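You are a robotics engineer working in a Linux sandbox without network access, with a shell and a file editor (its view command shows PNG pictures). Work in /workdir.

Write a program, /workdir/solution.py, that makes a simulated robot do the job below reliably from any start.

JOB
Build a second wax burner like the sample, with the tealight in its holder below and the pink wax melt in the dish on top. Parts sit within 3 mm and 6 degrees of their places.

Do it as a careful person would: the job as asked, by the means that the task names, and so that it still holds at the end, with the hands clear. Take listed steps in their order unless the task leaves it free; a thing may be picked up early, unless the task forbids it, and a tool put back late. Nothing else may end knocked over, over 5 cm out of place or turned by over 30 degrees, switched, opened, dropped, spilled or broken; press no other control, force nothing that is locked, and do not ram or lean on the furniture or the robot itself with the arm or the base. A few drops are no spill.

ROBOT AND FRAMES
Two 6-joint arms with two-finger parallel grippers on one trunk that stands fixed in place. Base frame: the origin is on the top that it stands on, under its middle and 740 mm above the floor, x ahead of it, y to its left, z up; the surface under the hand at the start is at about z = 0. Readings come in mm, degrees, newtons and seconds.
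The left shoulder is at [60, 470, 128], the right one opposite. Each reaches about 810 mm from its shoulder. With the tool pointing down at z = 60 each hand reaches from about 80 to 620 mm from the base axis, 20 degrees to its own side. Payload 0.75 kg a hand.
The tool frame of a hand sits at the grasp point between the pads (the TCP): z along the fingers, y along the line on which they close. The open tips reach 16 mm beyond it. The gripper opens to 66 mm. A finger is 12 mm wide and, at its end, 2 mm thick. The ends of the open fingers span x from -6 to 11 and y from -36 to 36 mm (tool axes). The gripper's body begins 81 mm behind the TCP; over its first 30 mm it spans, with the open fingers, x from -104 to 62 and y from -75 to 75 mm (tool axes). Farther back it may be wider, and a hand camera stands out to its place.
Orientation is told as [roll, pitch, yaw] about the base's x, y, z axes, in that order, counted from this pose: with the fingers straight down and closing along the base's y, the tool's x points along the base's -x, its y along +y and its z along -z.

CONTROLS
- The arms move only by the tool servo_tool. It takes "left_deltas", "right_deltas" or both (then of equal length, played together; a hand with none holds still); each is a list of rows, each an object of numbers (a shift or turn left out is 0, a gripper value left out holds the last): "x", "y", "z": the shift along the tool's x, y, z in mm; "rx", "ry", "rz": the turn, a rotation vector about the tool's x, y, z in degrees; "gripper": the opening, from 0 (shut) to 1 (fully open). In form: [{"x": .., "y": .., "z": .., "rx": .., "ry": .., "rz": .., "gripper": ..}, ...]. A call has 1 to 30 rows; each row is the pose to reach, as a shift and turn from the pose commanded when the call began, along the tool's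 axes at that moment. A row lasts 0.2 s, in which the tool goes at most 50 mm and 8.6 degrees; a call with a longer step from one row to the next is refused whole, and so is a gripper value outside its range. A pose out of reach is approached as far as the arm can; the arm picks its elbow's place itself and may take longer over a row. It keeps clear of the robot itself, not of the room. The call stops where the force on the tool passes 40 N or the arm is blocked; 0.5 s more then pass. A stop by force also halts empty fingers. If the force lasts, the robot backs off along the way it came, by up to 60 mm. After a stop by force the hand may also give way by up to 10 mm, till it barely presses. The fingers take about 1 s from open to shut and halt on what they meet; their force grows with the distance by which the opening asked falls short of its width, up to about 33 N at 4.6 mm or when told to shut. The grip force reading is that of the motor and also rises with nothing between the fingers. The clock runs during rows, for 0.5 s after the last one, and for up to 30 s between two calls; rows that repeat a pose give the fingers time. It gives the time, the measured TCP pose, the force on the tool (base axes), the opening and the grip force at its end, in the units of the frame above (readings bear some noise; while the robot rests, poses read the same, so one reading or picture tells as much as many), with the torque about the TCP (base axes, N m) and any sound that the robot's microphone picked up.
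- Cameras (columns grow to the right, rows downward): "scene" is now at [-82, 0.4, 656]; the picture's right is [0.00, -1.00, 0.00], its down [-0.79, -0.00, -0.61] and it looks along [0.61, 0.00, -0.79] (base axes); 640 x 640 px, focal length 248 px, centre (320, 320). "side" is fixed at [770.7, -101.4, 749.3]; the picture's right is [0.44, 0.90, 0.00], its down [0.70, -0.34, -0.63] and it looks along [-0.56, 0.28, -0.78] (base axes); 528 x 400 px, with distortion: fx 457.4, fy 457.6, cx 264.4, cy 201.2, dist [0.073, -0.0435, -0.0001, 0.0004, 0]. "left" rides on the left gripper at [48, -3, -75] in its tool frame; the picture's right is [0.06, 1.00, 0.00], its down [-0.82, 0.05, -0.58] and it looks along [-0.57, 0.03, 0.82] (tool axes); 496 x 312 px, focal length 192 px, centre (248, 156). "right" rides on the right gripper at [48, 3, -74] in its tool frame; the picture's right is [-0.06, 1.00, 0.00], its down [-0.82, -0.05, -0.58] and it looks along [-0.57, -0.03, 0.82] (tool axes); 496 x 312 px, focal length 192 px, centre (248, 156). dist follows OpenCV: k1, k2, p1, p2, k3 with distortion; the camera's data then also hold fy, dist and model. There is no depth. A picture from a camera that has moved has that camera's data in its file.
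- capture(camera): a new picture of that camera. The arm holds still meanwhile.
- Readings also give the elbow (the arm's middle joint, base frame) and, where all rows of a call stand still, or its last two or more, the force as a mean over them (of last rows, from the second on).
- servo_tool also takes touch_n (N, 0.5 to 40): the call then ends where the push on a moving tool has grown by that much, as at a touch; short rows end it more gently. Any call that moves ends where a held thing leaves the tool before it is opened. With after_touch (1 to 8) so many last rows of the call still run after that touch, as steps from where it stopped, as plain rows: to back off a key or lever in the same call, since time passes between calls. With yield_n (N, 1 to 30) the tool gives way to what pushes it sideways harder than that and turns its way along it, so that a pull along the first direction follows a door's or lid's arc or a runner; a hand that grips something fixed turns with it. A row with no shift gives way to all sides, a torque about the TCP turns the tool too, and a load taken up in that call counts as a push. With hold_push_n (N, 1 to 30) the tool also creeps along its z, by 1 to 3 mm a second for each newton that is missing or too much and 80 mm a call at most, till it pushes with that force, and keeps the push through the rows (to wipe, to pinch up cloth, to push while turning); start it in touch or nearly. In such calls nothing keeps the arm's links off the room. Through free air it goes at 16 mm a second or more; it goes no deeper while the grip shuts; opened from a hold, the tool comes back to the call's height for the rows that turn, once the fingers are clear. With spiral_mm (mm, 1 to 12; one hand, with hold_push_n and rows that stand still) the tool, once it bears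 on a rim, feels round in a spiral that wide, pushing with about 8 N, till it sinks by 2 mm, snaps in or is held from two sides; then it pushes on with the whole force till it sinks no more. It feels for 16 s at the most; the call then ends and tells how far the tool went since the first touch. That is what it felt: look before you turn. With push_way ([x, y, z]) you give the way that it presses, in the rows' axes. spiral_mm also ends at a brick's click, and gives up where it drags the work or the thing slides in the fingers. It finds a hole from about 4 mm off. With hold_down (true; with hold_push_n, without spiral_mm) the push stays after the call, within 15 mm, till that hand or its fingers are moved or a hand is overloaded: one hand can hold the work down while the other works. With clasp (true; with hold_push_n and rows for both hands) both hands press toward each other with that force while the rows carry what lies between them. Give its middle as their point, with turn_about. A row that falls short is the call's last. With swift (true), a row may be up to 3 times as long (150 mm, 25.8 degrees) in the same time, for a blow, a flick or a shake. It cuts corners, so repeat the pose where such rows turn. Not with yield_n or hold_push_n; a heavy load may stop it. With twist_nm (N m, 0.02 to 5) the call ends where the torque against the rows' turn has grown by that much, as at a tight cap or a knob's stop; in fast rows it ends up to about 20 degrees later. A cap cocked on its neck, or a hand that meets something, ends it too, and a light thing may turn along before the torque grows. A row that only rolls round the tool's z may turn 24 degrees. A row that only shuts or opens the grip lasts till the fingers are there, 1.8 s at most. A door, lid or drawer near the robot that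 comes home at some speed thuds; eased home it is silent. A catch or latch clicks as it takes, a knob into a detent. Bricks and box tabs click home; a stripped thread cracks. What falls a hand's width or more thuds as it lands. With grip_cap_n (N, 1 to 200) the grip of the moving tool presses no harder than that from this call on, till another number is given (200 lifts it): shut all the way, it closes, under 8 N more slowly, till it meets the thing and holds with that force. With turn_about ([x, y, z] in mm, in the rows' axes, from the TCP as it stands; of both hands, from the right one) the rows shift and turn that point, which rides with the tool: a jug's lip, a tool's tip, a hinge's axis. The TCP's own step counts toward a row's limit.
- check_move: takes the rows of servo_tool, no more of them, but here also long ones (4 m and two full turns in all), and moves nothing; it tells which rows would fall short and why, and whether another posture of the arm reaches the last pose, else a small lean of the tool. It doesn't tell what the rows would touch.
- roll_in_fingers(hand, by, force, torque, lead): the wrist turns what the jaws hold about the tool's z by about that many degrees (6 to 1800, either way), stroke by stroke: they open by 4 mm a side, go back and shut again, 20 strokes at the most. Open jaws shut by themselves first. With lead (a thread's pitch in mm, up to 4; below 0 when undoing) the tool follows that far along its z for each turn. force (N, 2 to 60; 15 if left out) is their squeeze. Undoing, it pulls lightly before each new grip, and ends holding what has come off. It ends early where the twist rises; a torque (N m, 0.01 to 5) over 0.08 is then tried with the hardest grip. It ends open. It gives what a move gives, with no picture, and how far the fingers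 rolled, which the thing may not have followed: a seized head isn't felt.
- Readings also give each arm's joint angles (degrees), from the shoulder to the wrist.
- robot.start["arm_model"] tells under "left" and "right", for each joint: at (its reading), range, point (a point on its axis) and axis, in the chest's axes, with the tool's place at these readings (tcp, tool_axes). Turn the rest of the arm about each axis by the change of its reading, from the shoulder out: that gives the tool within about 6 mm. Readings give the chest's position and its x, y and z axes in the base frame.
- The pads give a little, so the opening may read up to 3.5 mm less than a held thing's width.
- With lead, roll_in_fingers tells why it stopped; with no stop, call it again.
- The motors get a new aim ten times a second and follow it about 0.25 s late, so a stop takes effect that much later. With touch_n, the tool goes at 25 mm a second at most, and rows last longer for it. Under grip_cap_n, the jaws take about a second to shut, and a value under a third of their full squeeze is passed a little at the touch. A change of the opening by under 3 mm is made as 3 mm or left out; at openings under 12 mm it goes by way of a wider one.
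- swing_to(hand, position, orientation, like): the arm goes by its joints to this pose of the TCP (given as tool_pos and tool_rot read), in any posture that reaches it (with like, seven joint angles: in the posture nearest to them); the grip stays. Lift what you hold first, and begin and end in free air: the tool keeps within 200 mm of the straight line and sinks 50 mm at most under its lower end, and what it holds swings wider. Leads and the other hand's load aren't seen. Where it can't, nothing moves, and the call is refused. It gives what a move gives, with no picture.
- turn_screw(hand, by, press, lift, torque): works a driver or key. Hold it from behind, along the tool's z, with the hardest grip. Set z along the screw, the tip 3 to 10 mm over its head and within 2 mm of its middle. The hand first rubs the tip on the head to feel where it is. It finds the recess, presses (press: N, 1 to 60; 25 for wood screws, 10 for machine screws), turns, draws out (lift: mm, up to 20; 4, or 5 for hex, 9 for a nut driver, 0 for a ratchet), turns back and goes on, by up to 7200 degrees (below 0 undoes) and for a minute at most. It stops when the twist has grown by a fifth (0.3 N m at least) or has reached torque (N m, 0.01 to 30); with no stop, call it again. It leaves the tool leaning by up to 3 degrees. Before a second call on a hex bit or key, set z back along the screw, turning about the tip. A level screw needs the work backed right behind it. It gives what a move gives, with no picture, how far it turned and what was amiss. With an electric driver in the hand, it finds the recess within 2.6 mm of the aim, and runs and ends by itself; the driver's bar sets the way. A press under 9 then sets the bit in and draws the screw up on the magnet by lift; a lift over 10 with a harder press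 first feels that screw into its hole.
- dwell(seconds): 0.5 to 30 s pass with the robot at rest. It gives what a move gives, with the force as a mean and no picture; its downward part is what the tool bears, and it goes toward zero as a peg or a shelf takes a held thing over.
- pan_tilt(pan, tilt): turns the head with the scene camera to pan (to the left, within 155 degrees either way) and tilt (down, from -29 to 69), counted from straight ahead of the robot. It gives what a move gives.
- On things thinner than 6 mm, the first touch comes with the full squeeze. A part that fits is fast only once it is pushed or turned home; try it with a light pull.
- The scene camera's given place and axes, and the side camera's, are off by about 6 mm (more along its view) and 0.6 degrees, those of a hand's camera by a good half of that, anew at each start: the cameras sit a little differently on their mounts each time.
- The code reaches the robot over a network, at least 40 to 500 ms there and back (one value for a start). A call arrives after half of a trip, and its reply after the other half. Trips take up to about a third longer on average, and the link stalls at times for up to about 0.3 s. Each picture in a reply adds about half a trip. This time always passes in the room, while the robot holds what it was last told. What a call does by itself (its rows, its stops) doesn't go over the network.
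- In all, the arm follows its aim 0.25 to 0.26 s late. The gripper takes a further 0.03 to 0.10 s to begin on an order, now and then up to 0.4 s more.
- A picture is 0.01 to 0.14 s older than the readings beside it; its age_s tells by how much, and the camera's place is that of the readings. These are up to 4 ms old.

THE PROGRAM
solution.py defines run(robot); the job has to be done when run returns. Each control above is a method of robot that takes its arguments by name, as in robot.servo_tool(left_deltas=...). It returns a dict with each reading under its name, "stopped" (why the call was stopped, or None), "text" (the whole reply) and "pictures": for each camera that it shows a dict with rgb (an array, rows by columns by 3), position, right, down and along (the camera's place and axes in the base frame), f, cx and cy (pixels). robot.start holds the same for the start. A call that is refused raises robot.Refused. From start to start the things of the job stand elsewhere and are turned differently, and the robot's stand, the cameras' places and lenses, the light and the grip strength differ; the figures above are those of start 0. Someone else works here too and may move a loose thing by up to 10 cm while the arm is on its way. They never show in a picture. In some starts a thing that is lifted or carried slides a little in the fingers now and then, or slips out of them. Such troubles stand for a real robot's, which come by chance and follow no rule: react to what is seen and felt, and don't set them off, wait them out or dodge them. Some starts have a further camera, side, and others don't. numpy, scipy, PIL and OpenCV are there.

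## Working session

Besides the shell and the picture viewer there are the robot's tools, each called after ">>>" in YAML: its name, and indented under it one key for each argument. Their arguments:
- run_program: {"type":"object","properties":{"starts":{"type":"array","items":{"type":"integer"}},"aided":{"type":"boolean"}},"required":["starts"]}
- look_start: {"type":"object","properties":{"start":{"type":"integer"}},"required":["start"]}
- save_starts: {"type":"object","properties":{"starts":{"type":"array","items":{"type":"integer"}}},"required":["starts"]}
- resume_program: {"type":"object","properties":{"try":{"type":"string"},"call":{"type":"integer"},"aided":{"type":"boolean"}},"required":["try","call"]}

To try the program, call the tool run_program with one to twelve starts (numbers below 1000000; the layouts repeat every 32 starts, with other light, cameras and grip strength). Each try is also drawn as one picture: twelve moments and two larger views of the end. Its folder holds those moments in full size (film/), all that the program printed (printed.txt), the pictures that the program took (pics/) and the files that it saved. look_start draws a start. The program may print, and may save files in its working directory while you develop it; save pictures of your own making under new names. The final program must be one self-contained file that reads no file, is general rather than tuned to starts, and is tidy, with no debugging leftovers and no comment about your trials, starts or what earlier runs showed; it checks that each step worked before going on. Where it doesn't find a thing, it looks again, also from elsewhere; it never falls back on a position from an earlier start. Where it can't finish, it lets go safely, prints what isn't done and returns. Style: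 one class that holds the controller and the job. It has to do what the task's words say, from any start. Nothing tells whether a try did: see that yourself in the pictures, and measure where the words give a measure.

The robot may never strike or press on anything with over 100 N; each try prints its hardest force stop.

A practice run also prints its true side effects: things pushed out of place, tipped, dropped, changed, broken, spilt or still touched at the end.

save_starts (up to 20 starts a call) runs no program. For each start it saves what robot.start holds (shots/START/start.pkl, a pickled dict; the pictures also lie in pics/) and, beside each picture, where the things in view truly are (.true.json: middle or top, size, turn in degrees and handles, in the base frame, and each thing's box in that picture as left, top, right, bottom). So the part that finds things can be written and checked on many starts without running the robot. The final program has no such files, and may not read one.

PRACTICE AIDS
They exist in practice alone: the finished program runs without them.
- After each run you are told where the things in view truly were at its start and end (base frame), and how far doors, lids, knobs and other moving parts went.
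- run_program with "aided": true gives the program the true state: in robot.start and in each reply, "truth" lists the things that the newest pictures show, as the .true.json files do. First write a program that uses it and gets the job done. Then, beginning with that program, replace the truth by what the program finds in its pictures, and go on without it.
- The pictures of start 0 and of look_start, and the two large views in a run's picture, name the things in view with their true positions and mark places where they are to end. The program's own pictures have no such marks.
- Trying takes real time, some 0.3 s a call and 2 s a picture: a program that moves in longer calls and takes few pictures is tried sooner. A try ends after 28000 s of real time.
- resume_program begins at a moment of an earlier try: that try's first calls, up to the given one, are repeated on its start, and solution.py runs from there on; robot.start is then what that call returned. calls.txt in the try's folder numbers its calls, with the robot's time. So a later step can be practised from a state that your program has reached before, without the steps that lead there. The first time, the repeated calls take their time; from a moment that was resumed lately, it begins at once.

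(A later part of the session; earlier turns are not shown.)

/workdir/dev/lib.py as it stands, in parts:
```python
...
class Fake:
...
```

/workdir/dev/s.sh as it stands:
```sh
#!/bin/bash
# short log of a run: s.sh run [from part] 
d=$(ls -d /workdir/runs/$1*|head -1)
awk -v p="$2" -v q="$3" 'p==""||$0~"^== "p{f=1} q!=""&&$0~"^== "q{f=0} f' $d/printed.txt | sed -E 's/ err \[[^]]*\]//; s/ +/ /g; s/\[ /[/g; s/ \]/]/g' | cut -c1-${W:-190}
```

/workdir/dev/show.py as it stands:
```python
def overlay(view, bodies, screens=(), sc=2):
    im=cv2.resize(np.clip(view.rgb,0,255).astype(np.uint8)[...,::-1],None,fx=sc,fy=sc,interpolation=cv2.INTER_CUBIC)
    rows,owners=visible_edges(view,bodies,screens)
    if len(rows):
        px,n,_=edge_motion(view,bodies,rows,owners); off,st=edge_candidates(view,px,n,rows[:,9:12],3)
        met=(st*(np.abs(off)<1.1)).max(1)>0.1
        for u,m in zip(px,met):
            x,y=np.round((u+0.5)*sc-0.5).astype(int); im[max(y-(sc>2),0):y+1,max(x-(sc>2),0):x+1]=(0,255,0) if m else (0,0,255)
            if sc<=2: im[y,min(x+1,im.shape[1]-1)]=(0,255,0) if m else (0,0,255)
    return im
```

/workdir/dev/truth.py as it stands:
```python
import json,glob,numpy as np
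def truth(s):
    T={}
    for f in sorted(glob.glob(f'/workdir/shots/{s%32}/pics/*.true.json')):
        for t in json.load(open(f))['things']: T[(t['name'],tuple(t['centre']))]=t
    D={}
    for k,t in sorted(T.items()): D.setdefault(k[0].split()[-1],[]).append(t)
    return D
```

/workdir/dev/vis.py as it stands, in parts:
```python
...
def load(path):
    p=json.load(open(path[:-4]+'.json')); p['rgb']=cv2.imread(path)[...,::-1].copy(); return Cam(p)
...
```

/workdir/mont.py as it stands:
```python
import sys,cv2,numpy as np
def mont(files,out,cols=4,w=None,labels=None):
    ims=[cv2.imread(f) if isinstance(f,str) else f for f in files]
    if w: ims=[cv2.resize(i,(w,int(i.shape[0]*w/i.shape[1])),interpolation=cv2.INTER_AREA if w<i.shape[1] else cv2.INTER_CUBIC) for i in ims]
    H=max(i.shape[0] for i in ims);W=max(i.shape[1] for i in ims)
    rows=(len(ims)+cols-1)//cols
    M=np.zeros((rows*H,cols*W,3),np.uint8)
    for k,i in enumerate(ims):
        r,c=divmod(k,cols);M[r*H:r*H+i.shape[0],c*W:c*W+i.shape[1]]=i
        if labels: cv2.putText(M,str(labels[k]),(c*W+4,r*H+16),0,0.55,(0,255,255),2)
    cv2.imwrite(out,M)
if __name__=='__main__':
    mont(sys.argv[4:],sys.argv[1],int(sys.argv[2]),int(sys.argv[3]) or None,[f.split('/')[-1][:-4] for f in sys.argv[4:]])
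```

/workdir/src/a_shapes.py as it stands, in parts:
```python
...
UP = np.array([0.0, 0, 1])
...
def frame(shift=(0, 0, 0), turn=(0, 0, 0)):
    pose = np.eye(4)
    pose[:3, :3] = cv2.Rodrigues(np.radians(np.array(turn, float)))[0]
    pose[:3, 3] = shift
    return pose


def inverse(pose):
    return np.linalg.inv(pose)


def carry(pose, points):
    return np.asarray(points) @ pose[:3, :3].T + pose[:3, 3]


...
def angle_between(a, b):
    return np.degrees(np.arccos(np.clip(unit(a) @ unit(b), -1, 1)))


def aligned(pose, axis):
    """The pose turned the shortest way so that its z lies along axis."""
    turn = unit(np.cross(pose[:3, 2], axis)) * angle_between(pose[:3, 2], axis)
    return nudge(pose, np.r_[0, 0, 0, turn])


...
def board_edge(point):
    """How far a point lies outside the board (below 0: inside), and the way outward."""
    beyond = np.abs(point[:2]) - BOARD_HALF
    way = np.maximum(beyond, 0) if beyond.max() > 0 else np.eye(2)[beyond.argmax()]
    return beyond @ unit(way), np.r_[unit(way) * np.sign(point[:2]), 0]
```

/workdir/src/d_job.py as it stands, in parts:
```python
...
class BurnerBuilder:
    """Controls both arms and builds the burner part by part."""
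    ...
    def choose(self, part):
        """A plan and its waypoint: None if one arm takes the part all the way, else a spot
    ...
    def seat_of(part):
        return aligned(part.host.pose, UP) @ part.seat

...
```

>>> run_program:
  starts: [0,1,2,3]

```text
start 0: the program ran to its end; ended at 301 s after 205 calls; force stops 0; side effects: none; picture: runs/010_start0/film.png
truly, at the start (base frame, mm): burner base middle [368.0, 184.0, 18.0], turned 86.0 degrees; brass leg middle [448.0, 291.0, 65.0], turned 86.0 degrees; brass leg middle [398.0, 294.0, 65.0], turned 86.0 degrees; brass leg middle [348.0, 297.0, 65.0], turned 86.0 degrees; tealight holder middle [465.0, 120.0, 18.0], turned 86.0 degrees; white tealight middle [377.0, -91.0, 21.0], turned 53.0 degrees; burner ring middle [363.0, 42.0, 23.0], turned 86.0 degrees; melt dish middle [251.0, -108.0, 13.0], turned -75.0 degrees; pink wax melt middle [452.0, -67.0, 18.0], turned -41.0 degrees; sample burner middle [380.0, 412.0, 70.0], turned 86.0 degrees; teal kit board middle [406.0, 182.0, 15.0], turned 86.0 degrees
truly, at the end (base frame, mm): burner base middle [369.0, 183.0, 18.0], turned 87.0 degrees; brass leg middle [393.0, 218.0, 67.0], turned 56.0 degrees; brass leg middle [388.0, 146.0, 67.0], turned 71.0 degrees; brass leg middle [327.0, 185.0, 67.0], turned 176.0 degrees; tealight holder middle [368.0, 183.0, 31.0], turned 89.0 degrees; white tealight middle [369.0, 183.0, 38.0], turned 77.0 degrees; burner ring middle [369.0, 183.0, 112.0], turned 87.0 degrees; melt dish middle [369.0, 184.0, 118.0], turned -76.0 degrees; pink wax melt middle [368.0, 185.0, 118.0], turned -37.0 degrees; sample burner middle [380.0, 412.0, 70.0], turned 86.0 degrees; purple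 t-shirt middle [334.0, -502.0, 33.0], its own corners (two of the hem, then the upper outer ends) [[361.0, -458.0, 35.0], [370.0, -481.0, 1.0], [328.0, -542.0, 1.0], [310.0, -385.0, 11.0]], the middle of its top edge [272.0, -495.0, 2.0], 18% lying open; teal kit board middle [406.0, 182.0, 15.0], turned 86.0 degrees; red tape gun middle [196.0, 729.0, 29.0], turned 100.0 degrees
 [  5.6  43.1 166.6] w 37.2 corr [ 0.   0.   0.3 -0.  -0.  -0. ] err [ 7.9 -1.8 -0.1  1.4  0.7  0. ] hits 290/320 ring:0.91/77 dish:0.80/75 melt:0.86/57
        melt held [ -7.6   1.  -30.6] ax(29.2,-1.5) yaw 131.1 at [  0.1  36.7 136.1] ax(-0.4,0.7) yaw 0.3 seat miss [ 0.6 -1.2 27.1 -0.7 -0.4 -0. ]
  [191] line<settle n=2 miss [-0.8  1.1 -1.   0.2 -0.2 -0.1] F [ 0.5 -1.4 -0.8]
  [192] line<settle n=2 miss [ 0.7 -0.4  0.8 -0.2 -0.1 -0. ] F [ 0.6  0.  -0.2]
  [193] line<settle n=2 miss [-0.4 -0.5 -0.8  0.1 -0.  -0.1] F [ 0.  -1.5 -0.8]
  [194] look left check_load tool [  4.7  43.5 164.5] w 37.2 corr [-0.   0.  -0.1 -0.1  0.1  0. ] err [ 7.8 -1.8 -0.3  1.3  0.8  0.1] hits 297/322 ring:0.90/77 dish:0.82/74 melt:0.93/56
        melt held [ -7.3   0.5 -31.4] ax(29.2,-0.5) yaw 131.1 at [ -1.8  37.5 133.6] ax(0.8,-0.7) yaw 0.0 seat miss [-1.3 -0.3 24.6  0.7  0.8 -0. ]
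  [195] line<settle n=2 miss [ 0.9 -0.2  1.  -0.3  0.2  0.3] F [-0.4 -0.9  0.4]
  [196] line<settle n=2 miss [-0.3 -0.8 -0.8  0.  -0.   0.1] F [ 0.7 -1.4  0. ]
  [197] look left check_load tool [  5.4  43.6 165.1] w 37.2 corr [ 0.1  0.1 -0.1  0.  -0.  -0. ] err [ 7.9 -1.7 -0.4  1.4  0.8  0.1] hits 293/321 ring:0.91/77 dish:0.81/73 melt:0.89/56
        melt held [ -7.2   0.2 -31.7] ax(29.1,-0.1) yaw 131.1 at [ -1.   37.2 133.9] ax(0.2,-0.3) yaw -0.0 seat miss [-0.5 -0.7 24.9  0.3  0.2  0. ]
  [198] line<put n=7 miss [-0.1  0.6  0.7  0.   0.1 -0. ] F [-0.8 -0.4  1. ]
  [199] look left check_load tool [  5.6  44.5 149.7] w 37.2 corr [-0.1 -0.5 -0.2 -0.   0.   0. ] err [ 7.8 -2.1 -0.6  1.3  0.7  0.2] hits 275/298 ring:0.87/86 dish:0.92/53 melt:0.82/44
        melt held [ -8.4   0.5 -30.1] ax(30.3,-0.4) yaw 130.8 at [  0.7  39.  119.3] ax(-1.0,-0.6) yaw 0.1 seat miss [ 1.2  1.1 10.3  0.6 -1.   0. ]
  [200] grip 42 -> 42.2 force 0.0
  [201] line<release n=4 miss [ 0.9 -1.3  0.7 -0.2 -0.2  0.4] F [ 1.5  0.1 -1.6]
  [202] line<release n=4 miss [-0.5  1.   1.   0.1 -0.  -0.1] F [ 0.2 -0.1 -0.7]
  [203] look left release tool [ 15.2  55.4 184.1] w 66.0 corr [-0.2 -0.1  0.2  0.1 -0.1  0.1] err [ 7.6 -2.2 -0.4  1.5  0.7 -0. ] hits 434/442 ring:0.93/116 dish:1.00/120 melt:1.00/54
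        melt  at [  0.9  38.3 108.8] ax(0.6,0.6) yaw 0.1 seat miss [ 1.1  0.2 -0.2 -0.6  0.6 -0. ]
The melt is in place.
  [204] pass_over<park n=15 miss [-0.4  0.6  0.9 -0.5  0.5 -0.2] F [-2.1 -0.8 -1.6]
  [205] pass_over<park n=2 miss [ 0.   0.  -2.   0.9 -0.3  0.3] F [ 0.5  0.3 -0.9]
The burner is built.
calls 205 time 301.2 cpu 16

start 1: the program ran to its end; ended at 543 s after 331 calls; force stops 0; side effects: none; picture: runs/010_start1/film.png
truly, at the start (base frame, mm): burner base middle [365.0, 172.0, 18.0], turned 81.0 degrees; brass leg middle [455.0, 270.0, 65.0], turned 81.0 degrees; brass leg middle [406.0, 278.0, 65.0], turned 81.0 degrees; brass leg middle [356.0, 287.0, 65.0], turned 81.0 degrees; tealight holder middle [454.0, 98.0, 18.0], turned 81.0 degrees; white tealight middle [451.0, -109.0, 21.0], turned -117.0 degrees; burner ring middle [345.0, 31.0, 23.0], turned 81.0 degrees; melt dish middle [270.0, -105.0, 22.0], turned -86.0 degrees; pink wax melt middle [388.0, -103.0, 18.0], turned -123.0 degrees; sample burner middle [399.0, 397.0, 70.0], turned 81.0 degrees; teal kit board middle [402.0, 166.0, 15.0], turned 81.0 degrees
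truly, at the end (base frame, mm): burner base middle [365.0, 171.0, 18.0], turned 81.0 degrees; brass leg middle [392.0, 204.0, 67.0], turned 95.0 degrees; brass leg middle [380.0, 132.0, 67.0], turned 80.0 degrees; brass leg middle [324.0, 178.0, 67.0], turned -175.0 degrees; tealight holder middle [365.0, 171.0, 31.0], turned 81.0 degrees; white tealight middle [365.0, 170.0, 38.0], turned -96.0 degrees; burner ring middle [365.0, 171.0, 112.0], turned -159.0 degrees; melt dish middle [365.0, 170.0, 118.0], turned -85.0 degrees; pink wax melt middle [361.0, 173.0, 118.0], turned -110.0 degrees; sample burner middle [400.0, 397.0, 70.0], turned 81.0 degrees; purple t-shirt middle [334.0, -502.0, 33.0], its own corners (two of the hem, then the upper outer ends) [[361.0, -458.0, 35.0], [370.0, -481.0, 1.0], [328.0, -542.0, 1.0], [310.0, -385.0, 11.0]], the middle of its top edge [272.0, -495.0, 2.0], 18% lying open; red tape gun middle [196.0, 729.0, 29.0], turned 100.0 degrees; teal kit board middle [402.0, 165.0, 15.0], turned 81.0 degrees
elt  at [  3.1  41.9 108.7] ax(-0.1,-0.4) yaw 14.8 seat miss [ 2.1  3.8 -0.3  0.4 -0.1 -0. ]
  [313] line<settle n=3 miss [ 0.6 -0.8  0.6 -0.1  0.1  0.2] F [ 0.9 -0.1  0.1]
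  [314] look left pick tool [  0.9  36.3 135.9] w 58.8 corr [-1.1 -1.5  0.2 -0.2  0.2 -0. ] err [-0.3  2.3 -0.4 -2.3 -1.9 -0.1] hits 401/417 ring:0.89/91 dish:0.98/120 melt:0.94/48
        melt  at [  3.1  41.5 108.8] ax(-0.4,-0.4) yaw 14.8 seat miss [ 2.   3.8 -0.2  0.4 -0.4 -0. ]
  [315] line<settle n=2 miss [-0.5  0.3  0.1 -0.  -0.   0.3] F [-0.9  0.5 -0.4]
  [316] grip 0 -> 55.9 force 6.5
  [317] grip 58 -> 58.8 force 0.0
  [318] line<pick n=5 miss [-0.2 -1.7  0.7 -0.2  0.2 -0.2] F [ 0.6 -1.   0.2]
melt: the fingers missed the melt
  plan melt left cost 59 q [43.  15.2 87.8  2.9 78.6  2.3] lean 0 spot None 0.8s
  [319] pass_over<travel n=2 miss [ 0.3  0.1  1.  -0.1  0.1 -0.1] F [0.  0.3 0. ]
  [320] look left pick tool [  1.5  38.8 175.5] w 58.8 corr [ 0.3  0.6 -0.2 -0.   0.   0. ] err [-0.   2.9 -0.6 -2.3 -1.9  0.3] hits 536/542 ring:0.95/123 dish:1.00/120 melt:1.00/49
        melt  at [  2.3  42.2 108.6] ax(-0.9,0.1) yaw 14.8 seat miss [ 2.3  3.8 -0.4 -0.1 -0.9  0. ]
  [321] line<settle n=3 miss [ 0.6 -0.1 -0.6  0.1 -0.1 -0.1] F [-1.4  0.6 -0.1]
  [322] look left pick tool [  0.4  39.2 152.1] w 58.8 corr [ 0.   0.1  0.2  0.1 -0.   0. ] err [ 0.   3.  -0.5 -2.3 -1.9  0.1] hits 446/461 ring:0.94/108 dish:0.96/116 melt:0.94/48
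        melt  at [  2.2  42.1 108.7] ax(-0.5,-0.4) yaw 14.8 seat miss [ 2.3  3.8 -0.3  0.4 -0.5 -0. ]
  [323] line<settle n=3 miss [ 0.4  1.5  0.5  0.1 -0.3  0.2] F [-1.3  1.2 -0.5]
  [324] line<settle n=2 miss [-1.5 -1.   0.4 -0.2  0.2  0. ] F [ 0.9 -1.4  0.9]
  [325] line<settle n=2 miss [-0.1  0.6 -0.9  0.  -0.1 -0.1] F [ 0.1 -0.6  0.2]
  [326] look left pick tool [ -0.2  39.3 134.4] w 58.8 corr [-0.3 -0.2  0.1  0.   0.1 -0. ] err [-0.3  2.8 -0.3 -2.2 -1.9 -0. ] hits 399/422 ring:0.91/94 dish:0.93/120 melt:0.86/49
        melt  at [  2.1  42.  109. ] ax(-0.1,-0.5) yaw 14.8 seat miss [ 2.2  3.8 -0.   0.5 -0.1 -0. ]
  [327] grip 0 -> 55.9 force 7.5
  [328] grip 58 -> 58.8 force 0.1
  [329] line<pick n=5 miss [ 0.  -0.1 -1.1  0.1 -0.2  0.1] F [ 1.4 -0.8  0.8]
melt: the fingers missed the melt
FAILED melt the melt could not be seated
The melt is in place.
  [330] pass_over<park n=16 miss [-1.3  0.8  0.8 -0.8  0.6 -0.2] F [ 0.6 -0.3 -0.2]
  [331] pass_over<park n=2 miss [ 0.1 -0.8 -3.8  1.   0.2  0.2] F [-0.1 -1.  -1.4]
Not done: melt
calls 331 time 542.9 cpu 32

start 2: the program ran to its end; ended at 113 s after 57 calls; force stops 0; side effects: wb light is still touched; picture: runs/010_start2/film.png
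truly, at the start (base frame, mm): burner base middle [347.0, 170.0, 18.0], turned 90.0 degrees; brass leg middle [420.0, 282.0, 65.0], turned 90.0 degrees; brass leg middle [370.0, 282.0, 65.0], turned 90.0 degrees; brass leg middle [320.0, 282.0, 65.0], turned 90.0 degrees; tealight holder middle [447.0, 112.0, 18.0], turned 90.0 degrees; white tealight middle [509.0, -67.0, 16.0], turned 90.0 degrees; burner ring middle [350.0, 28.0, 23.0], turned 90.0 degrees; melt dish middle [312.0, -139.0, 20.0], turned -135.0 degrees; pink wax melt middle [427.0, -139.0, 15.0], turned -87.0 degrees; sample burner middle [345.0, 398.0, 70.0], turned 90.0 degrees; teal kit board middle [385.0, 170.0, 15.0], turned 90.0 degrees
truly, at the end (base frame, mm): burner base middle [347.0, 170.0, 18.0], turned 90.0 degrees; brass leg middle [420.0, 282.0, 65.0], turned 90.0 degrees; brass leg middle [370.0, 282.0, 65.0], turned 90.0 degrees; brass leg middle [320.0, 282.0, 65.0], turned 90.0 degrees; tealight holder middle [347.0, 170.0, 31.0], turned 90.0 degrees; white tealight middle [341.0, -461.0, 240.0], turned 60.0 degrees; burner ring middle [350.0, 28.0, 23.0], turned 90.0 degrees; melt dish middle [312.0, -139.0, 20.0], turned -135.0 degrees; pink wax melt middle [427.0, -139.0, 15.0], turned -87.0 degrees; sample burner middle [345.0, 398.0, 70.0], turned 90.0 degrees; purple t-shirt middle [334.0, -502.0, 33.0], its own corners (two of the hem, then the upper outer ends) [[361.0, -458.0, 35.0], [370.0, -481.0, 1.0], [328.0, -542.0, 1.0], [310.0, -385.0, 11.0]], the middle of its top edge [272.0, -495.0, 2.0], 18% lying open; red tape gun middle [196.0, 729.0, 29.0], turned 100.0 degrees; teal kit board middle [385.0, 170.0, 15.0], turned 90.0 degrees
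17.8) yaw 0.0 0.99/84
  search melt False  0.77/74
  plan tealight right cost 38 q [41.4 44.7 61.1  2.7 55.2 10.5] lean 32 spot [-60. -60.   9.] 3.1s
  [42] pass_over<travel n=9 miss [-0.4  0.6 -1.7 -0.   0.3 -0.3] F [-0.3 -1.  -0.5]
  [43] look right pick tool [-247.7 -116.9   74. ] w 58.1 corr [-1.4 -2.1  3.5 -1.1 -1.6  0.7] err [-11.2  17.4   8.5   1.9  -3.1  -1.2] hits 135/141 tealight:0.94/84
        tealight  at [-235.8 -120.4    9.8] ax(-0.2,-17.7) yaw 0.0 seat miss [-234.9 -158.8  -16.2   17.7   -0.2   -0. ]
  [44] line<settle n=4 miss [-2.1 -0.   0.   0.3  0.1 -0. ] F [-3.7 -3.8 -1. ]
  [45] line<settle n=2 miss [ 0.2  0.3 -0.6  0.3  0.1 -0. ] F [-2.6 -2.6 -1.2]
  [46] look right pick tool [-241.3 -122.    50. ] w 58.1 corr [ 0.8 -0.3 -0.   0.1  0.2 -0. ] err [-10.3  17.1   8.5   2.1  -2.9  -1.3] hits 112/122 tealight:0.88/84
        tealight  at [-235.9 -120.5    9.8] ax(0.0,-17.7) yaw 0.0 seat miss [-235.1 -158.8  -16.2   17.7    0.    -0. ]
  [47] line<settle n=3 miss [ 1.2 -0.9  0.3 -0.1 -0.4  0.1] F [0.6 1.1 0.2]
  [48] line<settle n=2 miss [ 0.3 -0.6 -0.2  0.  -0.2  0.2] F [ 2.4  0.9 -0.6]
  [49] look right pick tool [-236.7 -126.1   33.4] w 58.1 corr [ 0.7 -0.3 -0.5  0.1  0.1 -0. ] err [-9.7 16.8  8.1  2.1 -2.8 -1.4] hits 102/111 tealight:0.90/83
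        tealight  at [-235.9 -120.1   10.3] ax(0.2,-17.6) yaw 0.0 seat miss [-235.1 -158.4  -15.7   17.6    0.2   -0. ]
  [50] line<settle n=2 miss [-1.3  0.7 -3.6  0.5  0.4 -0. ] F [-2.2 -1.3 -0.7]
  [51] line<settle n=2 miss [ 0.3 -0.9 -2.5 -0.1 -0.1  0. ] F [4.1 4.1 0.3]
  [52] line<settle n=2 miss [-0.4  0.1 -2.5  0.1  0.   0. ] F [ 0.6  0.6 -0.2]
  [53] grip 0 -> 36.8 force 12.7
  [54] line<pick n=7 miss [-0.1  0.2 -1.3  0.1  0.1 -0.2] F [ 0.2  0.8 -3.2]
  [55] look right check_load tool [-237.3 -125.3   66.8] w 36.4 corr [ 0.  -0.1  0.1 -0.1  0.1 -0.1] err [-9.6 16.7  8.2  2.1 -2.8 -1.2] hits 125/132 tealight:0.91/78
        tealight held [ -9.   -0.2 -20.2] ax(31.4,-0.4) yaw 63.6 at [-236.  -121.3   45. ] ax(-0.4,-17.4) yaw -0.4 seat miss [-235.1 -159.7   19.    17.4   -0.4   -0. ]
tealight: the tealight cannot be brought to its place
FAILED tealight the tealight cannot be brought to its place
Stopped: the tealight cannot be brought to its place
  [56] pass_over<park n=2 miss [-0.2  0.3 -3.5  0.5 -0.1  0.2] F [-0.2 -0.2  0.3]
  [57] pass_over<park n=24 miss [-2.8  1.9  0.5 -0.8 -0.8 -0. ] F [ 1.  -0.1  1.3]
Not done: tealight, leg 1, leg 2, leg 3, ring, dish, melt
calls 57 time 113.3 cpu 12

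start 3: the program ran to its end; ended at 500 s after 256 calls; force stops 0; side effects: none; picture: runs/010_start3/film.png
truly, at the start (base frame, mm): burner base middle [348.0, 211.0, 18.0], turned 85.0 degrees; brass leg middle [431.0, 316.0, 65.0], turned 85.0 degrees; brass leg middle [382.0, 321.0, 65.0], turned 85.0 degrees; brass leg middle [332.0, 325.0, 65.0], turned 85.0 degrees; tealight holder middle [443.0, 144.0, 18.0], turned 85.0 degrees; white tealight middle [449.0, -94.0, 21.0], turned 57.0 degrees; burner ring middle [338.0, 70.0, 23.0], turned 85.0 degrees; melt dish middle [286.0, -65.0, 22.0], turned 119.0 degrees; pink wax melt middle [481.0, 34.0, 16.0], turned -135.0 degrees; purple t-shirt middle [335.0, -502.0, 33.0], its own corners (two of the hem, then the upper outer ends) [[361.0, -458.0, 35.0], [370.0, -481.0, 1.0], [328.0, -542.0, 1.0], [310.0, -385.0, 11.0]], the middle of its top edge [272.0, -495.0, 2.0], 18% lying open; sample burner middle [368.0, 439.0, 70.0], turned 85.0 degrees; teal kit board middle [386.0, 208.0, 15.0], turned 85.0 degrees; red tape gun middle [196.0, 729.0, 29.0], turned 100.0 degrees
truly, at the end (base frame, mm): burner base middle [345.0, 202.0, 18.0], turned 81.0 degrees; brass leg middle [372.0, 235.0, 67.0], turned 95.0 degrees; brass leg middle [361.0, 163.0, 67.0], turned -82.0 degrees; brass leg middle [304.0, 209.0, 67.0], turned -175.0 degrees; tealight holder middle [345.0, 202.0, 31.0], turned 90.0 degrees; white tealight middle [345.0, 203.0, 38.0], turned 73.0 degrees; burner ring middle [346.0, 202.0, 112.0], turned -158.0 degrees; melt dish middle [346.0, 203.0, 118.0], turned 119.0 degrees; pink wax melt middle [482.0, 33.0, 16.0], turned -135.0 degrees; sample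 burner middle [368.0, 438.0, 70.0], turned 85.0 degrees; purple t-shirt middle [335.0, -502.0, 33.0], its own corners (two of the hem, then the upper outer ends) [[361.0, -458.0, 35.0], [370.0, -481.0, 1.0], [328.0, -542.0, 1.0], [310.0, -385.0, 11.0]], the middle of its top edge [272.0, -495.0, 2.0], 18% lying open; teal kit board middle [387.0, 208.0, 15.0], turned 85.0 degrees; red tape gun middle [196.0, 729.0, 29.0], turned 100.0 degrees
 1.1 -0.  -0.3 -0.3] F [ 0.3  0.8 -1. ]
  [243] line<settle n=2 miss [-0.7  0.   0.1  0.1  0.  -0.1] F [ 0.  -1.5 -0.8]
  [244] look left check_load tool [-10.5  38.7 152.6] w 56.7 corr [-0.3 -0.8 -0.  -0.1  0.2  0.1] err [-5.4  2.3 -0.2 -2.9 -1.2 -0.1] hits 358/374 ring:0.90/78 dish:0.94/120 melt:0.99/67
        dish held [ -7.4  -0.1 -30.8] ax(11.5,0.2) yaw 149.6 at [ -9.5  39.3 121. ] ax(0.0,-0.1) yaw -3.6 seat miss [-1.3 -0.8 16.   0.1  0.  -0. ]
  [245] line<settle n=2 miss [ 1.   0.9 -0.8 -0.2 -0.  -0.1] F [-0.2  1.3 -1.3]
  [246] line<settle n=2 miss [-0.7 -1.   0.5 -0.1  0.2  0. ] F [ 1.  -1.5 -0.5]
  [247] line<settle n=2 miss [-0.2 -0.9  0.2 -0.1  0.  -0.1] F [ 1.9 -0.9 -0.2]
  [248] look left check_load tool [ -9.4  38.7 152.8] w 56.7 corr [-0.   0.  -0.1  0.  -0.   0. ] err [-5.4  2.3 -0.2 -2.9 -1.2 -0.1] hits 353/373 ring:0.85/78 dish:0.93/120 melt:1.00/67
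        dish held [ -7.4  -0.1 -30.7] ax(11.6,0.2) yaw 149.5 at [ -8.3  39.1 121.2] ax(-0.1,0.1) yaw -3.7 seat miss [-0.2 -0.7 16.2 -0.1 -0.1  0. ]
  [249] line<put n=8 miss [-0.9 -1.2  2.4 -0.4  0.1  0.2] F [ 0.6 -0.7  7.6]
  [250] look left check_load tool [ -9.5  38.6 135.8] w 56.7 corr [ 0.6  0.5 -0.2 -0.1  0.1 -0.1] err [-4.8  2.8 -0.4 -3.  -1.1 -0.3] hits 350/376 ring:0.83/90 dish:0.91/120 melt:1.00/67
        dish held [ -7.2  -0.  -30.7] ax(10.9,0.2) yaw 149.6 at [ -8.8  38.6 104.2] ax(0.8,0.8) yaw -3.5 seat miss [-0.1 -0.7 -0.8 -0.8  0.8 -0. ]
  [251] grip 66.0 -> 65.9 force 0.0
  [252] line<release n=4 miss [ 0.6  0.2  0.2 -0.  -0.   0.3] F [-0.2  0.1 -2.1]
  [253] line<release n=4 miss [ 0.5  1.5 -0.6 -0.   0.1 -0.1] F [ 0.1 -0.4 -1.3]
  [254] look left release tool [ -3.   42.7 177.8] w 66.0 corr [-0.6 -0.5  0.4  0.1 -0.   0. ] err [-5.3  2.2 -0.  -3.  -1.2  0.1] hits 444/456 ring:0.96/114 dish:0.93/120 melt:1.00/76
        dish  at [ -8.   39.6 104.5] ax(0.7,0.3) yaw -3.5 seat miss [ 0.5 -0.5 -0.5 -0.3  0.7  0. ]
The dish is in place.
== melt 254 472.7
  plan melt None spot None 4.9s
melt: no hand can take the melt
  plan melt None spot None 5.0s
melt: no hand can take the melt
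  plan melt None spot None 5.0s
melt: no hand can take the melt
  plan melt None spot None 5.1s
melt: no hand can take the melt
FAILED melt the melt could not be seated
The melt is in place.
  [255] pass_over<park n=16 miss [-2.7  1.7  3.4 -1.   0.4 -0.2] F [0.3 1.1 0.8]
  [256] pass_over<park n=2 miss [ 0.3  0.3 -1.1  0.3 -0.1  0.3] F [-0.7  0.4 -0.8]
Not done: tealight, melt
calls 256 time 499.8 cpu 40
```

```bash
cd /workdir && W=170 dev/s.sh 010_start1 melt | head -42 | grep -v "line<settle"; echo; W=170 dev/s.sh 010_start3 tealight "leg 1" | grep -v "line<settle" | cut -c1-150 | head -70
```

```text
== melt 277 454.5
 plan melt left cost 57 q [61.3 48.2 56.4 -3. 44.6 8.9] lean 32 spot None 0.7s
 [278] pass_over<travel n=18 miss [0.3 1.1 -3.9 0.1 -0.8 -0.3] F [0.1 0.7 -0.7]
 [279] look left pick tool [-258.3 -5.6 65.8] w 58.0 corr [-6.4 5.1 0.7 0.1 0.1 0.1] hits 113/122 melt:0.88/73
 melt at [-267.8 -30. 9.] ax(0.0,0.0) yaw -0.0 seat miss [-268.4 -67.8 -100. -0. 0. -0.]
 [281] look left pick tool [-258.7 -19.8 50.9] w 58.0 corr [0.2 1. 0.5 0.2 -0. -0.1] hits 106/117 melt:0.85/73
 melt at [-267.6 -30. 9.] ax(0.0,0.0) yaw -0.0 seat miss [-268.1 -67.8 -100. -0. 0. -0.]
 [283] look left pick tool [-265. -26.5 34.9] w 58.0 corr [0.1 0.1 0.3 0.1 -0. -0.1] hits 94/108 melt:0.81/73
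 melt at [-267.7 -29.9 9.] ax(0.0,0.0) yaw 0.0 seat miss [-268.2 -67.7 -100. -0. 0. 0.]
 [284] grip 0 -> 37.4 force 5.9
 [285] line<pick n=9 miss [1.5 -1.5 -3.2 0.4 -0.2 0.3] F [0.1 -0.2 -2.6]
 [286] look left check_load tool [-263.9 -28.9 74.7] w 37.4 corr [0.4 -0.4 0.1 -0. -0. -0.] hits 87/96 melt:0.84/58
 melt held [-7.9 -0.2 -29.7] ax(29.8,-0.1) yaw 131.0 at [-270.3 -35. 45.3] ax(1.4,1.2) yaw 0.2 seat miss [-270.9 -72.8 -63.7 -1.2 1.4 0.]
 [287] pass_over<travel n=18 miss [1.1 2.2 2.9 -0.5 0.6 -0.2] F [1. -1.1 -0.5]
 [288] look left check_load tool [9.4 43.2 178.8] w 37.4 corr [3.5 -3.5 0.1 -0.4 -0. 0.1] hits 310/335 ring:0.96/72 dish:0.81/80 melt:0.88/57
 melt held [-7.7 -0. -29.9] ax(29.2,-0.1) yaw 131.2 at [4.9 35.7 149.1] ax(0.9,1.4) yaw 14.1 seat miss [4. -2.5 40.1 -1.4 0.9 0.]
 [291] look left check_load tool [4.9 45.2 165.1] w 37.4 corr [0. 0.3 0.2 0.1 -0. 0.] hits 319/344 ring:0.87/78 dish:0.84/75 melt:0.95/56
 melt held [-7.3 0.4 -30.8] ax(29.0,-0.3) yaw 131.3 at [0.8 37.6 134.7] ax(-0.1,0.2) yaw 14.3 seat miss [-0.1 -0.7 25.7 -0.2 -0.1 0.]
 [292] line<put n=7 miss [-0.3 -0.9 -0.8 -0. -0. 0.1] F [-0.3 0.2 -0.2]
 [293] look left check_load tool [4.7 44.6 147.5] w 37.4 corr [-0.1 -0.2 -0.2 -0.1 -0. -0.] hits 292/316 ring:0.84/81 dish:0.98/52 melt:0.80/50
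 melt held [-9. 1.1 -27.3] ax(29.6,-1.8) yaw 131.1 at [2.8 39.5 119.3] ax(-1.6,0.3) yaw 14.8 seat miss [1.7 1. 10.3 -0.3 -1.6 -0.]
 [294] grip 42 -> 42.3 force 0.0
 [295] line<release n=4 miss [0.2 -1.8 3.2 -0.5 0.2 0.1] F [0.2 -0.1 -1.8]
 [296] line<release n=4 miss [-1.2 -1.3 2.6 -0.4 0.3 -0.] F [1.4 -1.9 0.7]
 [297] look left release tool [10.6 54.7 184.3] w 66.0 corr [0.3 -0.4 -0.1 0.1 0. -0.] hits 417/430 ring:0.89/113 dish:0.99/120 melt:1.00/40
 melt at [2.5 41.2 108.5] ax(0.6,1.2) yaw 14.7 seat miss [1.7 3.2 -0.5 -1.2 0.6 0.]
 plan melt left cost 58 q [42.9 14.1 89.4 2.4 76. 2.3] lean 0 spot None 0.8s
 [298] pass_over<travel n=7 miss [-0.8 -0.3 -0.2 0.2 -0. 0.1] F [-0.6 0.9 -0.5]
 [299] look left pick tool [2.2 37.9 173.6] w 58.0 corr [1.5 -1.4 -0.8 -0.3 -0.3 0.1] hits 527/536 ring:0.94/124 dish:0.99/120 melt:0.98/48
 melt at [2.7 42.3 108.4] ax(-0.2,0.1) yaw 14.8 seat miss [2. 3.8 -0.6 -0.1 -0.2 0.]
 [301] look left pick tool [1.9 39. 153.7] w 58.0 corr [0.2 -0.7 -0.2 -0. 0. 0.] hits 449/467 ring:0.92/109 dish:0.95/116 melt:0.94/48
 melt at [3. 42.1 108.7] ax(-0.3,-0.6) yaw 14.8 seat miss [2.1 3.9 -0.3 0.6 -0.3 -0.]
 [303] look left pick tool [1.6 38.2 135.1] w 58.0 corr [-0. -0.6 0. 0. 0.1 -0.] hits 402/420 ring:0.93/94 dish:0.95/120 melt:0.92/49
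 melt at [3. 41.7 108.8] ax(-0.6,-0.1) yaw 14.8 seat miss [2.1 3.7 -0.2 0.1 -0.6 0.]
 [304] grip 0 -> 55.9 force 6.9
 [305] grip 58 -> 58.8 force 0.0

== tealight 34 56.1
 plan tealight left cost 42 q [55.1 55.9 41.9 -0.6 52. 6.] lean 32 spot None 0.8s
 [35] pass_over<travel n=14 miss [-0.2 1.2 -3.8 0.1 -0.5 -0.2] F [-0.7 0.3 1.]
 [36] look left sight tool [-262.4 -52.4 111.3] w 66.0 corr [-6.9 -1.2 -3.2 0. 0.8 -0.5] hits 52/52 melt:1.00/24
 tealight at [-295.1 -92.3 9.] ax(-0.0,0.0) yaw 0.0 seat miss [-295.5 -131. -17. -0. -0. 0.]
 search tealight True [-298.5 -94.6 4.4] ax(-3.6,-1.9) yaw 0.5 0.98/84
 plan tealight right cost 54 q [42.3 25.8 100.4 6.6 20.6 -2.8] lean 32 spot [-40. 140. 0.] 2.6s
 [38] pass_over<park n=29 miss [-3.6 2. 2.5 -0.9 1. -0.2] F [-1.3 -0.1 -0.7]
 [39] pass_over<travel n=22 miss [0.7 2.6 -8.3 -0.6 1.3 0.4] F [-0.3 0.4 -0.6]
 [40] grip 30 -> 30.0 force 0.0
 [42] grip 66.0 -> 66.0 force 0.1
 mount right [53.2 2.6 -81.1]
 [44] look right introduce tool [-281. 132.5 183.5] w 66.0 corr [1.2 0.3 1.6 -2. -0.3 -0.8] hits 1077/1131 base:0.92/152 holder:1.00/79 tealight:0.99/
 tealight at [-294.8 -94.5 5.5] ax(-0.7,-1.3) yaw 0.5 seat miss [-294.9 -132.9 -20.5 1.3 -0.7 0.]
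 plan tealight left cost 64 q [54.7 56.5 40.2 -0.8 55.1 6.5] lean 32 spot None 1.0s
 [45] pass_over<park n=22 miss [0.6 1.1 6. -1.1 -0.9 0.] F [0.4 -0.1 0.8]
 [47] pass_over<travel n=31 miss [1.6 -3.9 -8.3 -0.4 -1.4 0.1] F [2.9 -2.1 0.7]
 [48] look left pick tool [-276.3 -81.2 58.6] w 58.0 corr [0.7 1.2 2.8 0.4 -0.2 0.1] hits 107/121 tealight:0.95/84
 tealight at [-298.7 -94.2 5.8] ax(-1.7,-2.1) yaw 0.5 seat miss [-298.7 -132.6 -20.2 2.1 -1.7 0.]
 [52] look left pick tool [-289.4 -86. 36.3] w 58.0 corr [-0.1 -0.3 -0.1 -0. 0.1 -0.] hits 99/109 tealight:0.88/83
 tealight at [-298.6 -94.5 6.4] ax(-1.3,-2.0) yaw 0.5 seat miss [-298.6 -132.9 -19.6 2. -1.3 0.]
 [55] look left pick tool [-296.4 -93.6 31.5] w 58.0 corr [0.5 0.1 -0.3 0.1 -0. -0.1] hits 92/105 tealight:0.84/83
 tealight at [-298.8 -94.6 6.3] ax(-0.8,-1.9) yaw 0.5 seat miss [-298.8 -133. -19.7 1.9 -0.8 0.]
 [56] grip 0 -> 36.7 force 16.2
 [57] line<pick n=7 miss [1. 0.9 -8.7 0.3 -0.6 0.] F [0.4 -1. -1.8]
 [58] look left check_load tool [-294.9 -92.4 54.3] w 36.7 corr [0.4 -0.3 0. -0.1 -0. 0.1] hits 96/104 tealight:0.90/79
 tealight held [-7.2 -0.1 -17.3] ax(32.3,0.2) yaw 130.4 at [-296.5 -93.8 35.6] ax(-2.0,-2.7) yaw 0.5 seat miss [-296.5 -132.2 9.6 2.7 -2. 0.]
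 [59] pass_over<travel n=17 miss [2.8 2.4 2.5 -0.6 0.8 0.1] F [0.9 -0.6 -0.7]
 [60] look left check_load tool [1.1 48.6 81.2] w 36.7 corr [-2.5 4.7 5.2 0.1 -0.2 -0.1] hits 439/465 base:0.89/94 holder:0.93/42 tealight:0.91/80 leg
 tealight held [-7.7 -0.1 -16.9] ax(31.9,0.2) yaw 130.5 at [0.3 46. 62.8] ax(0.7,0.9) yaw 30.0 seat miss [-0.6 7.7 36.8 -0.9 0.7 -0.]
 [63] look left check_load tool [1.4 40.2 62.5] w 36.7 corr [0.2 0.4 -0.5 0. -0.1 0.1] hits 314/338 base:0.90/82 holder:0.91/34 tealight:0.90/80 leg 2
 tealight held [-7.8 -0.1 -16.8] ax(31.8,0.2) yaw 130.5 at [0.8 38. 44.1] ax(0.0,-0.1) yaw 30.1 seat miss [-0.4 -0.4 18.1 0.1 0. 0.]
 [64] line<put n=6 miss [-0.9 -3. 6.6 -0.8 0.4 -0.1] F [-3.6 3.9 14.7]
 [65] look left check_load tool [0.6 38. 56.7] w 36.7 corr [-0.3 0.4 -0.3 0. 0. -0.1] hits 288/305 base:0.92/83 holder:0.86/29 tealight:0.96/69 leg 2:
 tealight held [-7.6 -0.2 -17.1] ax(31.7,0.4) yaw 130.5 at [-0.3 35.3 38.2] ax(0.7,0.8) yaw 29.9 seat miss [-1. -2. 12.2 -0.8 0.7 0.]
 [66] line<put n=3 miss [0.7 -0.4 0. 0. 0.1 0.2] F [0.3 -0.5 -1.4]
 [70] look left check_load tool [2. 38.6 63.4] w 36.7 corr [0.3 -0.6 0.3 -0. -0. -0.] hits 322/350 base:0.87/83 holder:0.86/37 tealight:0.93/80 leg 2:
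 tealight held [-7.8 -0.1 -16.8] ax(31.9,0.2) yaw 130.5 at [1.4 36.4 45.] ax(-0.1,-0.1) yaw 30.1 seat miss [-0.2 -1.2 19. 0.1 -0.1 0.]
 [72] look left check_load tool [1.6 40.1 62.7] w 36.7 corr [-0. -0.2 0.1 -0. -0. -0.1] hits 322/342 base:0.93/82 holder:0.97/34 tealight:0.90/80 leg 
 tealight held [-7.7 -0.1 -16.9] ax(31.9,0.3) yaw 130.5 at [0.9 37.9 44.2] ax(0.0,-0.2) yaw 30.2 seat miss [-0.6 0.3 18.2 0.2 0. 0.]
 [73] line<put n=6 miss [-1. -2.6 6.7 -0.8 0.5 -0.1] F [-2. 4.3 14.3]
 [74] look left check_load tool [1.1 37.6 56.8] w 36.7 corr [-0.1 0.4 -0.4 0. 0.1 0.1] hits 299/318 base:0.93/82 holder:0.80/30 tealight:0.94/80 leg 2
 tealight held [-7.8 -0.1 -16.8] ax(31.9,0.3) yaw 130.5 at [0.3 35.1 38.4] ax(0.5,0.8) yaw 30.1 seat miss [-0.9 -1.9 12.4 -0.8 0.5 -0.]
 [75] line<put n=3 miss [0.8 -0.6 -0. 0. -0.2 0.3] F [-0.1 0.3 -1.9]
 [79] look left check_load tool [2.7 38.9 62.1] w 36.7 corr [0.2 -0.1 0.1 0. -0. 0.1] hits 319/340 base:0.91/81 holder:0.91/34 tealight:0.93/80 leg 2:
 tealight held [-7.8 -0.1 -16.8] ax(31.9,0.3) yaw 130.5 at [2.2 36.6 43.7] ax(-0.2,0.2) yaw 30.5 seat miss [0.4 -0.9 17.7 -0.2 -0.2 -0.]
 [80] line<put n=5 miss [-0.4 -2.4 6.4 -0.9 -0.1 -0.5] F [-4.9 3.5 14.9]
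 [81] look left check_load tool [1.8 37.4 56.6] w 36.7 corr [-0.2 0.1 -0.2 0. -0. -0.] hits 282/309 base:0.89/82 holder:0.80/30 tealight:0.92/73 leg 2
 tealight held [-7.6 -0.1 -17.] ax(31.7,0.4) yaw 130.5 at [1.1 34.8 38.2] ax(-0.0,1.0) yaw 30.0 seat miss [-0.7 -2.4 12.2 -1. -0. -0.]
 [82] line<put n=3 miss [0.2 -0.1 -1. 0.1 -0.1 0.2] F [-0.5 -0.6 -3.2]
 [86] look left check_load tool [1.8 39.4 63.1] w 36.7 corr [0.2 -0.2 0.4 0. 0. 0.] hits 320/341 base:0.90/81 holder:0.88/34 tealight:0.91/79 leg 2:1.
 tealight held [-7.7 -0.1 -17.] ax(31.8,0.3) yaw 130.5 at [1.1 37.1 44.6] ax(0.1,-0.0) yaw 30.0 seat miss [-0.6 -0.5 18.6 0. 0.1 0.]
 [87] line<put n=6 miss [-1.1 -3.1 6.7 -0.8 0.5 -0.4] F [-2.9 3.7 12.4]
 [88] look left check_load tool [1. 37.3 56.9] w 36.7 corr [-0.2 0.4 -0.3 -0. 0. -0.] hits 298/319 base:0.92/83 holder:0.83/30 tealight:0.92/79 leg 2:
 tealight held [-7.7 -0.1 -16.9] ax(31.8,0.3) yaw 130.5 at [0.1 34.8 38.5] ax(0.6,0.8) yaw 29.6 seat miss [-1. -2.1 12.5 -0.8 0.6 0.]
 [89] line<put n=3 miss [1.3 -0.2 -0.7 0.1 0. 0.2] F [0.5 -0.5 -2.]
 [92] look left check_load tool [2.7 38.4 62.4] w 36.7 corr [0.3 -0.5 0.5 -0. -0. -0.] hits 313/337 base:0.90/81 holder:0.88/34 tealight:0.91/80 leg 2
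 tealight held [-7.8 -0.1 -16.8] ax(31.8,0.2) yaw 130.5 at [2.2 36.3 44.] ax(-0.1,-0.0) yaw 29.7 seat miss [0.9 -1.3 18. 0. -0.1 0.]
 [95] look left check_load tool [2.2 40.2 61.7] w 36.7 corr [0.1 0. -0.3 0. -0. 0.] hits 309/333 base:0.91/82 holder:0.81/31 tealight:0.90/80 leg 2:1.
 tealight held [-7.8 -0.1 -16.8] ax(31.8,0.2) yaw 130.5 at [1.6 38. 43.3] ax(-0.0,-0.1) yaw 30.0 seat miss [0.3 0.4 17.3 0.1 -0. 0.]
 [96] line<put n=5 miss [-1. -3.4 6.8 -1. 0.7 -0.] F [-2.5 3. 13.1]
 [97] look left check_load tool [0.6 36.8 56.9] w 36.7 corr [-0.4 0.4 -0.3 0. 0. -0.] hits 299/318 base:0.92/83 holder:0.83/30 tealight:0.94/79 leg 2:
 tealight held [-7.7 -0.1 -16.9] ax(31.8,0.3) yaw 130.5 at [-0.3 34.2 38.5] ax(0.8,1.0) yaw 29.9 seat miss [-1.2 -2.4 12.5 -1. 0.8 -0.]
 [98] line<put n=3 miss [0.4 -0.7 0.3 0.1 0. 0.1] F [1.1 -1. -2.2]
 [100] look left check_load tool [1.7 38.2 63.] w 36.7 corr [0.3 -0.4 0.4 -0. 0. -0.] hits 323/347 base:0.89/83 holder:0.85/34 tealight:0.94/80 leg 2:
 tealight held [-7.7 -0.1 -16.9] ax(31.8,0.3) yaw 130.5 at [0.9 35.8 44.5] ax(0.2,0.2) yaw 30.0 seat miss [-0.1 -1.2 18.5 -0.2 0.2 -0.]
 [104] look left check_load tool [4.1 41.5 60.1] w 36.7 corr [0.1 -0.3 0. 0. -0. -0.] hits 300/326 base:0.91/87 holder:0.68/28 tealight:0.91/80 leg 2:
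 tealight held [-7.7 -0. -16.9] ax(31.8,0.1) yaw 130.5 at [3.7 39.4 41.7] ax(-0.4,-0.5) yaw 30.5 seat miss [2.6 2.2 15.7 0.5 -0.4 -0.]
 [106] look left check_load tool [2.3 40.1 62.3] w 36.7 corr [0.1 0. 0.1 -0. -0. -0.] hits 314/338 base:0.92/83 holder:0.81/32 tealight:0.93/80 leg 2:
 tealight held [-7.8 0. -16.8] ax(31.8,-0.0) yaw 130.5 at [1.9 37.9 43.9] ax(-0.2,-0.1) yaw 30.8 seat miss [0.7 0.9 17.9 0.1 -0.2 -0.]
```

```bash
cd /workdir && cat > dev/pl.py <<'E'
from lib import *
from truth import truth
def setup(s):
    st=pickle.load(open(f'/workdir/shots/{s}/start.pkl','rb')); b=BurnerBuilder(Fake(st))
    T=truth(s); bd=(T.get('board') or T['base'])[0]; K=frame((*bd['centre'][:2],0),(0,0,bd['yaw']))@frame((0,0 if 'board' in T else -38,0))
    b.room=inverse(K)
    for a in b.arms: a.root=b.room@a.root
    for p in b.parts:
        if p.name in('holder','tealight','dish','melt'):
            t=T.get(p.name,[None])[0]
            if t is None: continue
            c=carry(b.room,t['centre']); out=board_edge(c)[1]; a=np.radians(t['tilt']); ax=UP*np.cos(a)+out*np.sin(a)
            p.pose=aligned(frame(c-ax*t['size'][2]/2),ax); p.sighted=True; p.tilt=t['tilt']
    return b
def desc(pl): return 'None' if pl is None else f"{pl.arm.name[0]}{pl.cost:.0f}/{angle_between(pl.hold[:3,2],-UP):.0f}"
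def one(s):
    b=setup(s); out=[]; t=time.time()
    for p in b.parts:
        if p.pose is None: out.append(p.name+' ?'); p.pose=b.seat_of(p); continue
        txt=p.name[:3]+(f'^{p.tilt}' if getattr(p,'tilt',0) else '')
        for k in range(3):
            pl,spot=b.choose(p); txt+=' '+desc(pl)
            if spot is None or pl is None: break
            txt+=f'>{spot[0,3]:.0f},{spot[1,3]:.0f}'; p.pose=spot
        p.pose=b.seat_of(p); p.done=True; out.append(txt)
    return f'{s} '+' | '.join(out)+f' {time.time()-t:.0f}s'
if __name__=='__main__':
    from multiprocessing import Pool
    for r in Pool(2).imap(one,[int(a) for a in sys.argv[1:]] or range(32)): print(r,flush=True)
E
cd dev && OMP_NUM_THREADS=1 OPENBLAS_NUM_THREADS=1 python3 pl.py
```

```text
0 hol l1/0 | tea l27/22 | leg l16/0 | leg l20/0 | leg l3/0 | rin l11/0 | dis l29/12 | mel l55/32 3s
1 hol l2/0 | tea r38/32>-40,140 l3/0 | leg l17/0 | leg l20/0 | leg l3/0 | rin l12/0 | dis l27/22 | mel l55/32 5s
2 hol l0/0 | tea^15 r41/32>-40,140 l4/0 | leg l16/0 | leg l19/0 | leg l2/0 | rin l11/0 | dis^18 None | mel^23 r28/22>-140,-60 l39/12 19s
3 hol l1/0 | tea l42/32 | leg l17/12 | leg l20/0 | leg l3/0 | rin l8/0 | dis l18/12 | mel^30 l54/32>-20,200 l29/0 10s
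4 hol l1/0 | tea^19 l59/32 | leg l16/12 | leg l19/0 | leg l3/0 | rin l12/0 | dis^12 l52/32 | mel l31/0 3s
5 hol l0/0 | tea^17 r74/32>-60,140 l3/0 | leg l17/12 | leg l20/0 | leg l2/0 | rin l8/0 | dis^18 l11/0 | mel^22 l64/32 6s
6 hol l23/22 | tea l16/12 | leg l16/0 | leg l19/0 | leg l2/0 | rin l17/0 | dis l51/32 | mel l61/32 3s
7 hol l3/0 | tea l4/0 | leg r20/12 | leg l21/0 | leg r2/0 | rin l15/0 | dis l10/0 | mel l36/0 3s
8 hol l2/0 | tea^16 l11/0 | leg l17/0 | leg l20/0 | leg l2/0 | rin l13/0 | dis^14 r30/32>-20,200 l9/0 | mel l53/22 5s
9 hol^15 l53/32 | tea l2/0 | leg l16/12 | leg l19/0 | leg l2/0 | rin l7/0 | dis l14/0 | mel^25 r34/22>-120,140 l33/0 6s
10 hol l4/0 | tea l31/32 | leg l17/0 | leg l20/0 | leg l3/0 | rin l15/0 | dis l41/32 | mel r20/32>-60,180 l30/0 5s
11 hol l5/0 | tea r53/32>-60,140 l3/0 | leg l17/0 | leg l20/0 | leg l2/0 | rin l8/0 | dis l35/22 | mel l45/12 7s
12 hol l1/0 | tea^18 r47/32>-40,140 l4/0 | leg l16/0 | leg l19/0 | leg l3/0 | rin l14/0 | dis l39/32 | mel l30/0 5s
13 hol l6/0 | tea l19/12 | leg l16/0 | leg l19/0 | leg l2/0 | rin l20/0 | dis r31/32>40,200 l8/0 | mel r23/22>-120,140 l33/0 8s
14 hol^17 r51/32>-60,140 l4/0 | tea l7/0 | leg l17/0 | leg l20/0 | leg l2/0 | rin l13/0 | dis l36/22 | mel l41/12 5s
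15 hol l35/32 | tea^27 r45/32>-40,140 l4/0 | leg l16/0 | leg l20/0 | leg l3/0 | rin l11/0 | dis l9/0 | mel l66/32 4s
16 hol l10/0 | tea l48/32 | leg l16/12 | leg l19/0 | leg l2/0 | rin l7/0 | dis l27/22 | mel l52/32 3s
17 hol l8/12 | tea l21/22 | leg l16/0 | leg l19/0 | leg l2/0 | rin l19/0 | dis^23 r36/32>20,200 l8/0 | mel l67/32 6s
18 hol l19/12 | tea l7/12 | leg l16/0 | leg l19/0 | leg l2/0 | rin l12/0 | dis^13 r45/32>20,200 l8/0 | mel l29/0 5s
19 hol None | tea l1/0 | leg l15/0 | leg l10/0 | leg l1/0 | rin l14/0 | dis l10/0 | mel l30/0 7s
20 hol^16 l2/0 | tea^30 None | leg l16/12 | leg l20/0 | leg l2/0 | rin l8/0 | dis l18/12 | mel l53/32 7s
21 hol^16 l52/32 | tea^16 l4/0 | leg l16/12 | leg l19/0 | leg l2/0 | rin l9/0 | dis^18 None | mel r30/22>-140,-60 l39/12 16s
22 hol^15 r55/32 | tea l8/12 | leg l16/0 | leg l19/0 | leg l2/0 | rin l20/0 | dis l48/32 | mel l54/32 3s
23 hol r53/22>-60,140 l4/0 | tea l1/0 | leg l17/12 | leg l20/0 | leg l3/0 | rin l8/0 | dis^16 l47/32 | mel l68/32 4s
24 hol l0/0 | tea l35/32 | leg l16/0 | leg l19/0 | leg l2/0 | rin l19/0 | dis^19 r36/32>20,200 l8/0 | mel l52/32 5s
25 hol l9/12 | tea^23 l50/32 | leg l17/0 | leg l20/0 | leg l2/0 | rin l8/0 | dis l19/12 | mel l55/32 3s
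26 hol l1/0 | tea l10/12 | leg l16/12 | leg l19/0 | leg l2/0 | rin l7/0 | dis l19/12 | mel l61/32 3s
27 hol l2/0 | tea None | leg r10/0 | leg r23/0 | leg r2/0 | rin l15/0 | dis l10/0 | mel l30/0 10s
28 hol^15 l61/32 | tea l10/12 | leg l17/12 | leg l20/0 | leg l2/0 | rin l8/0 | dis l22/12 | mel l47/22 4s
29 hol l58/32 | tea^16 r38/32>-40,140 l4/0 | leg l16/0 | leg l19/0 | leg l2/0 | rin l11/0 | dis l22/12 | mel^21 r29/22>-140,-60 l39/12 11s
30 hol l3/0 | tea l7/0 | leg r15/0 | leg r26/12 | leg r2/0 | rin l16/0 | dis l11/0 | mel l31/0 3s
31 hol^18 r53/32>-60,140 l4/0 | tea l4/0 | leg l17/0 | leg l20/0 | leg l3/0 | rin l10/0 | dis^23 r21/22>-100,160 l9/0 | mel l53/22 6s
```

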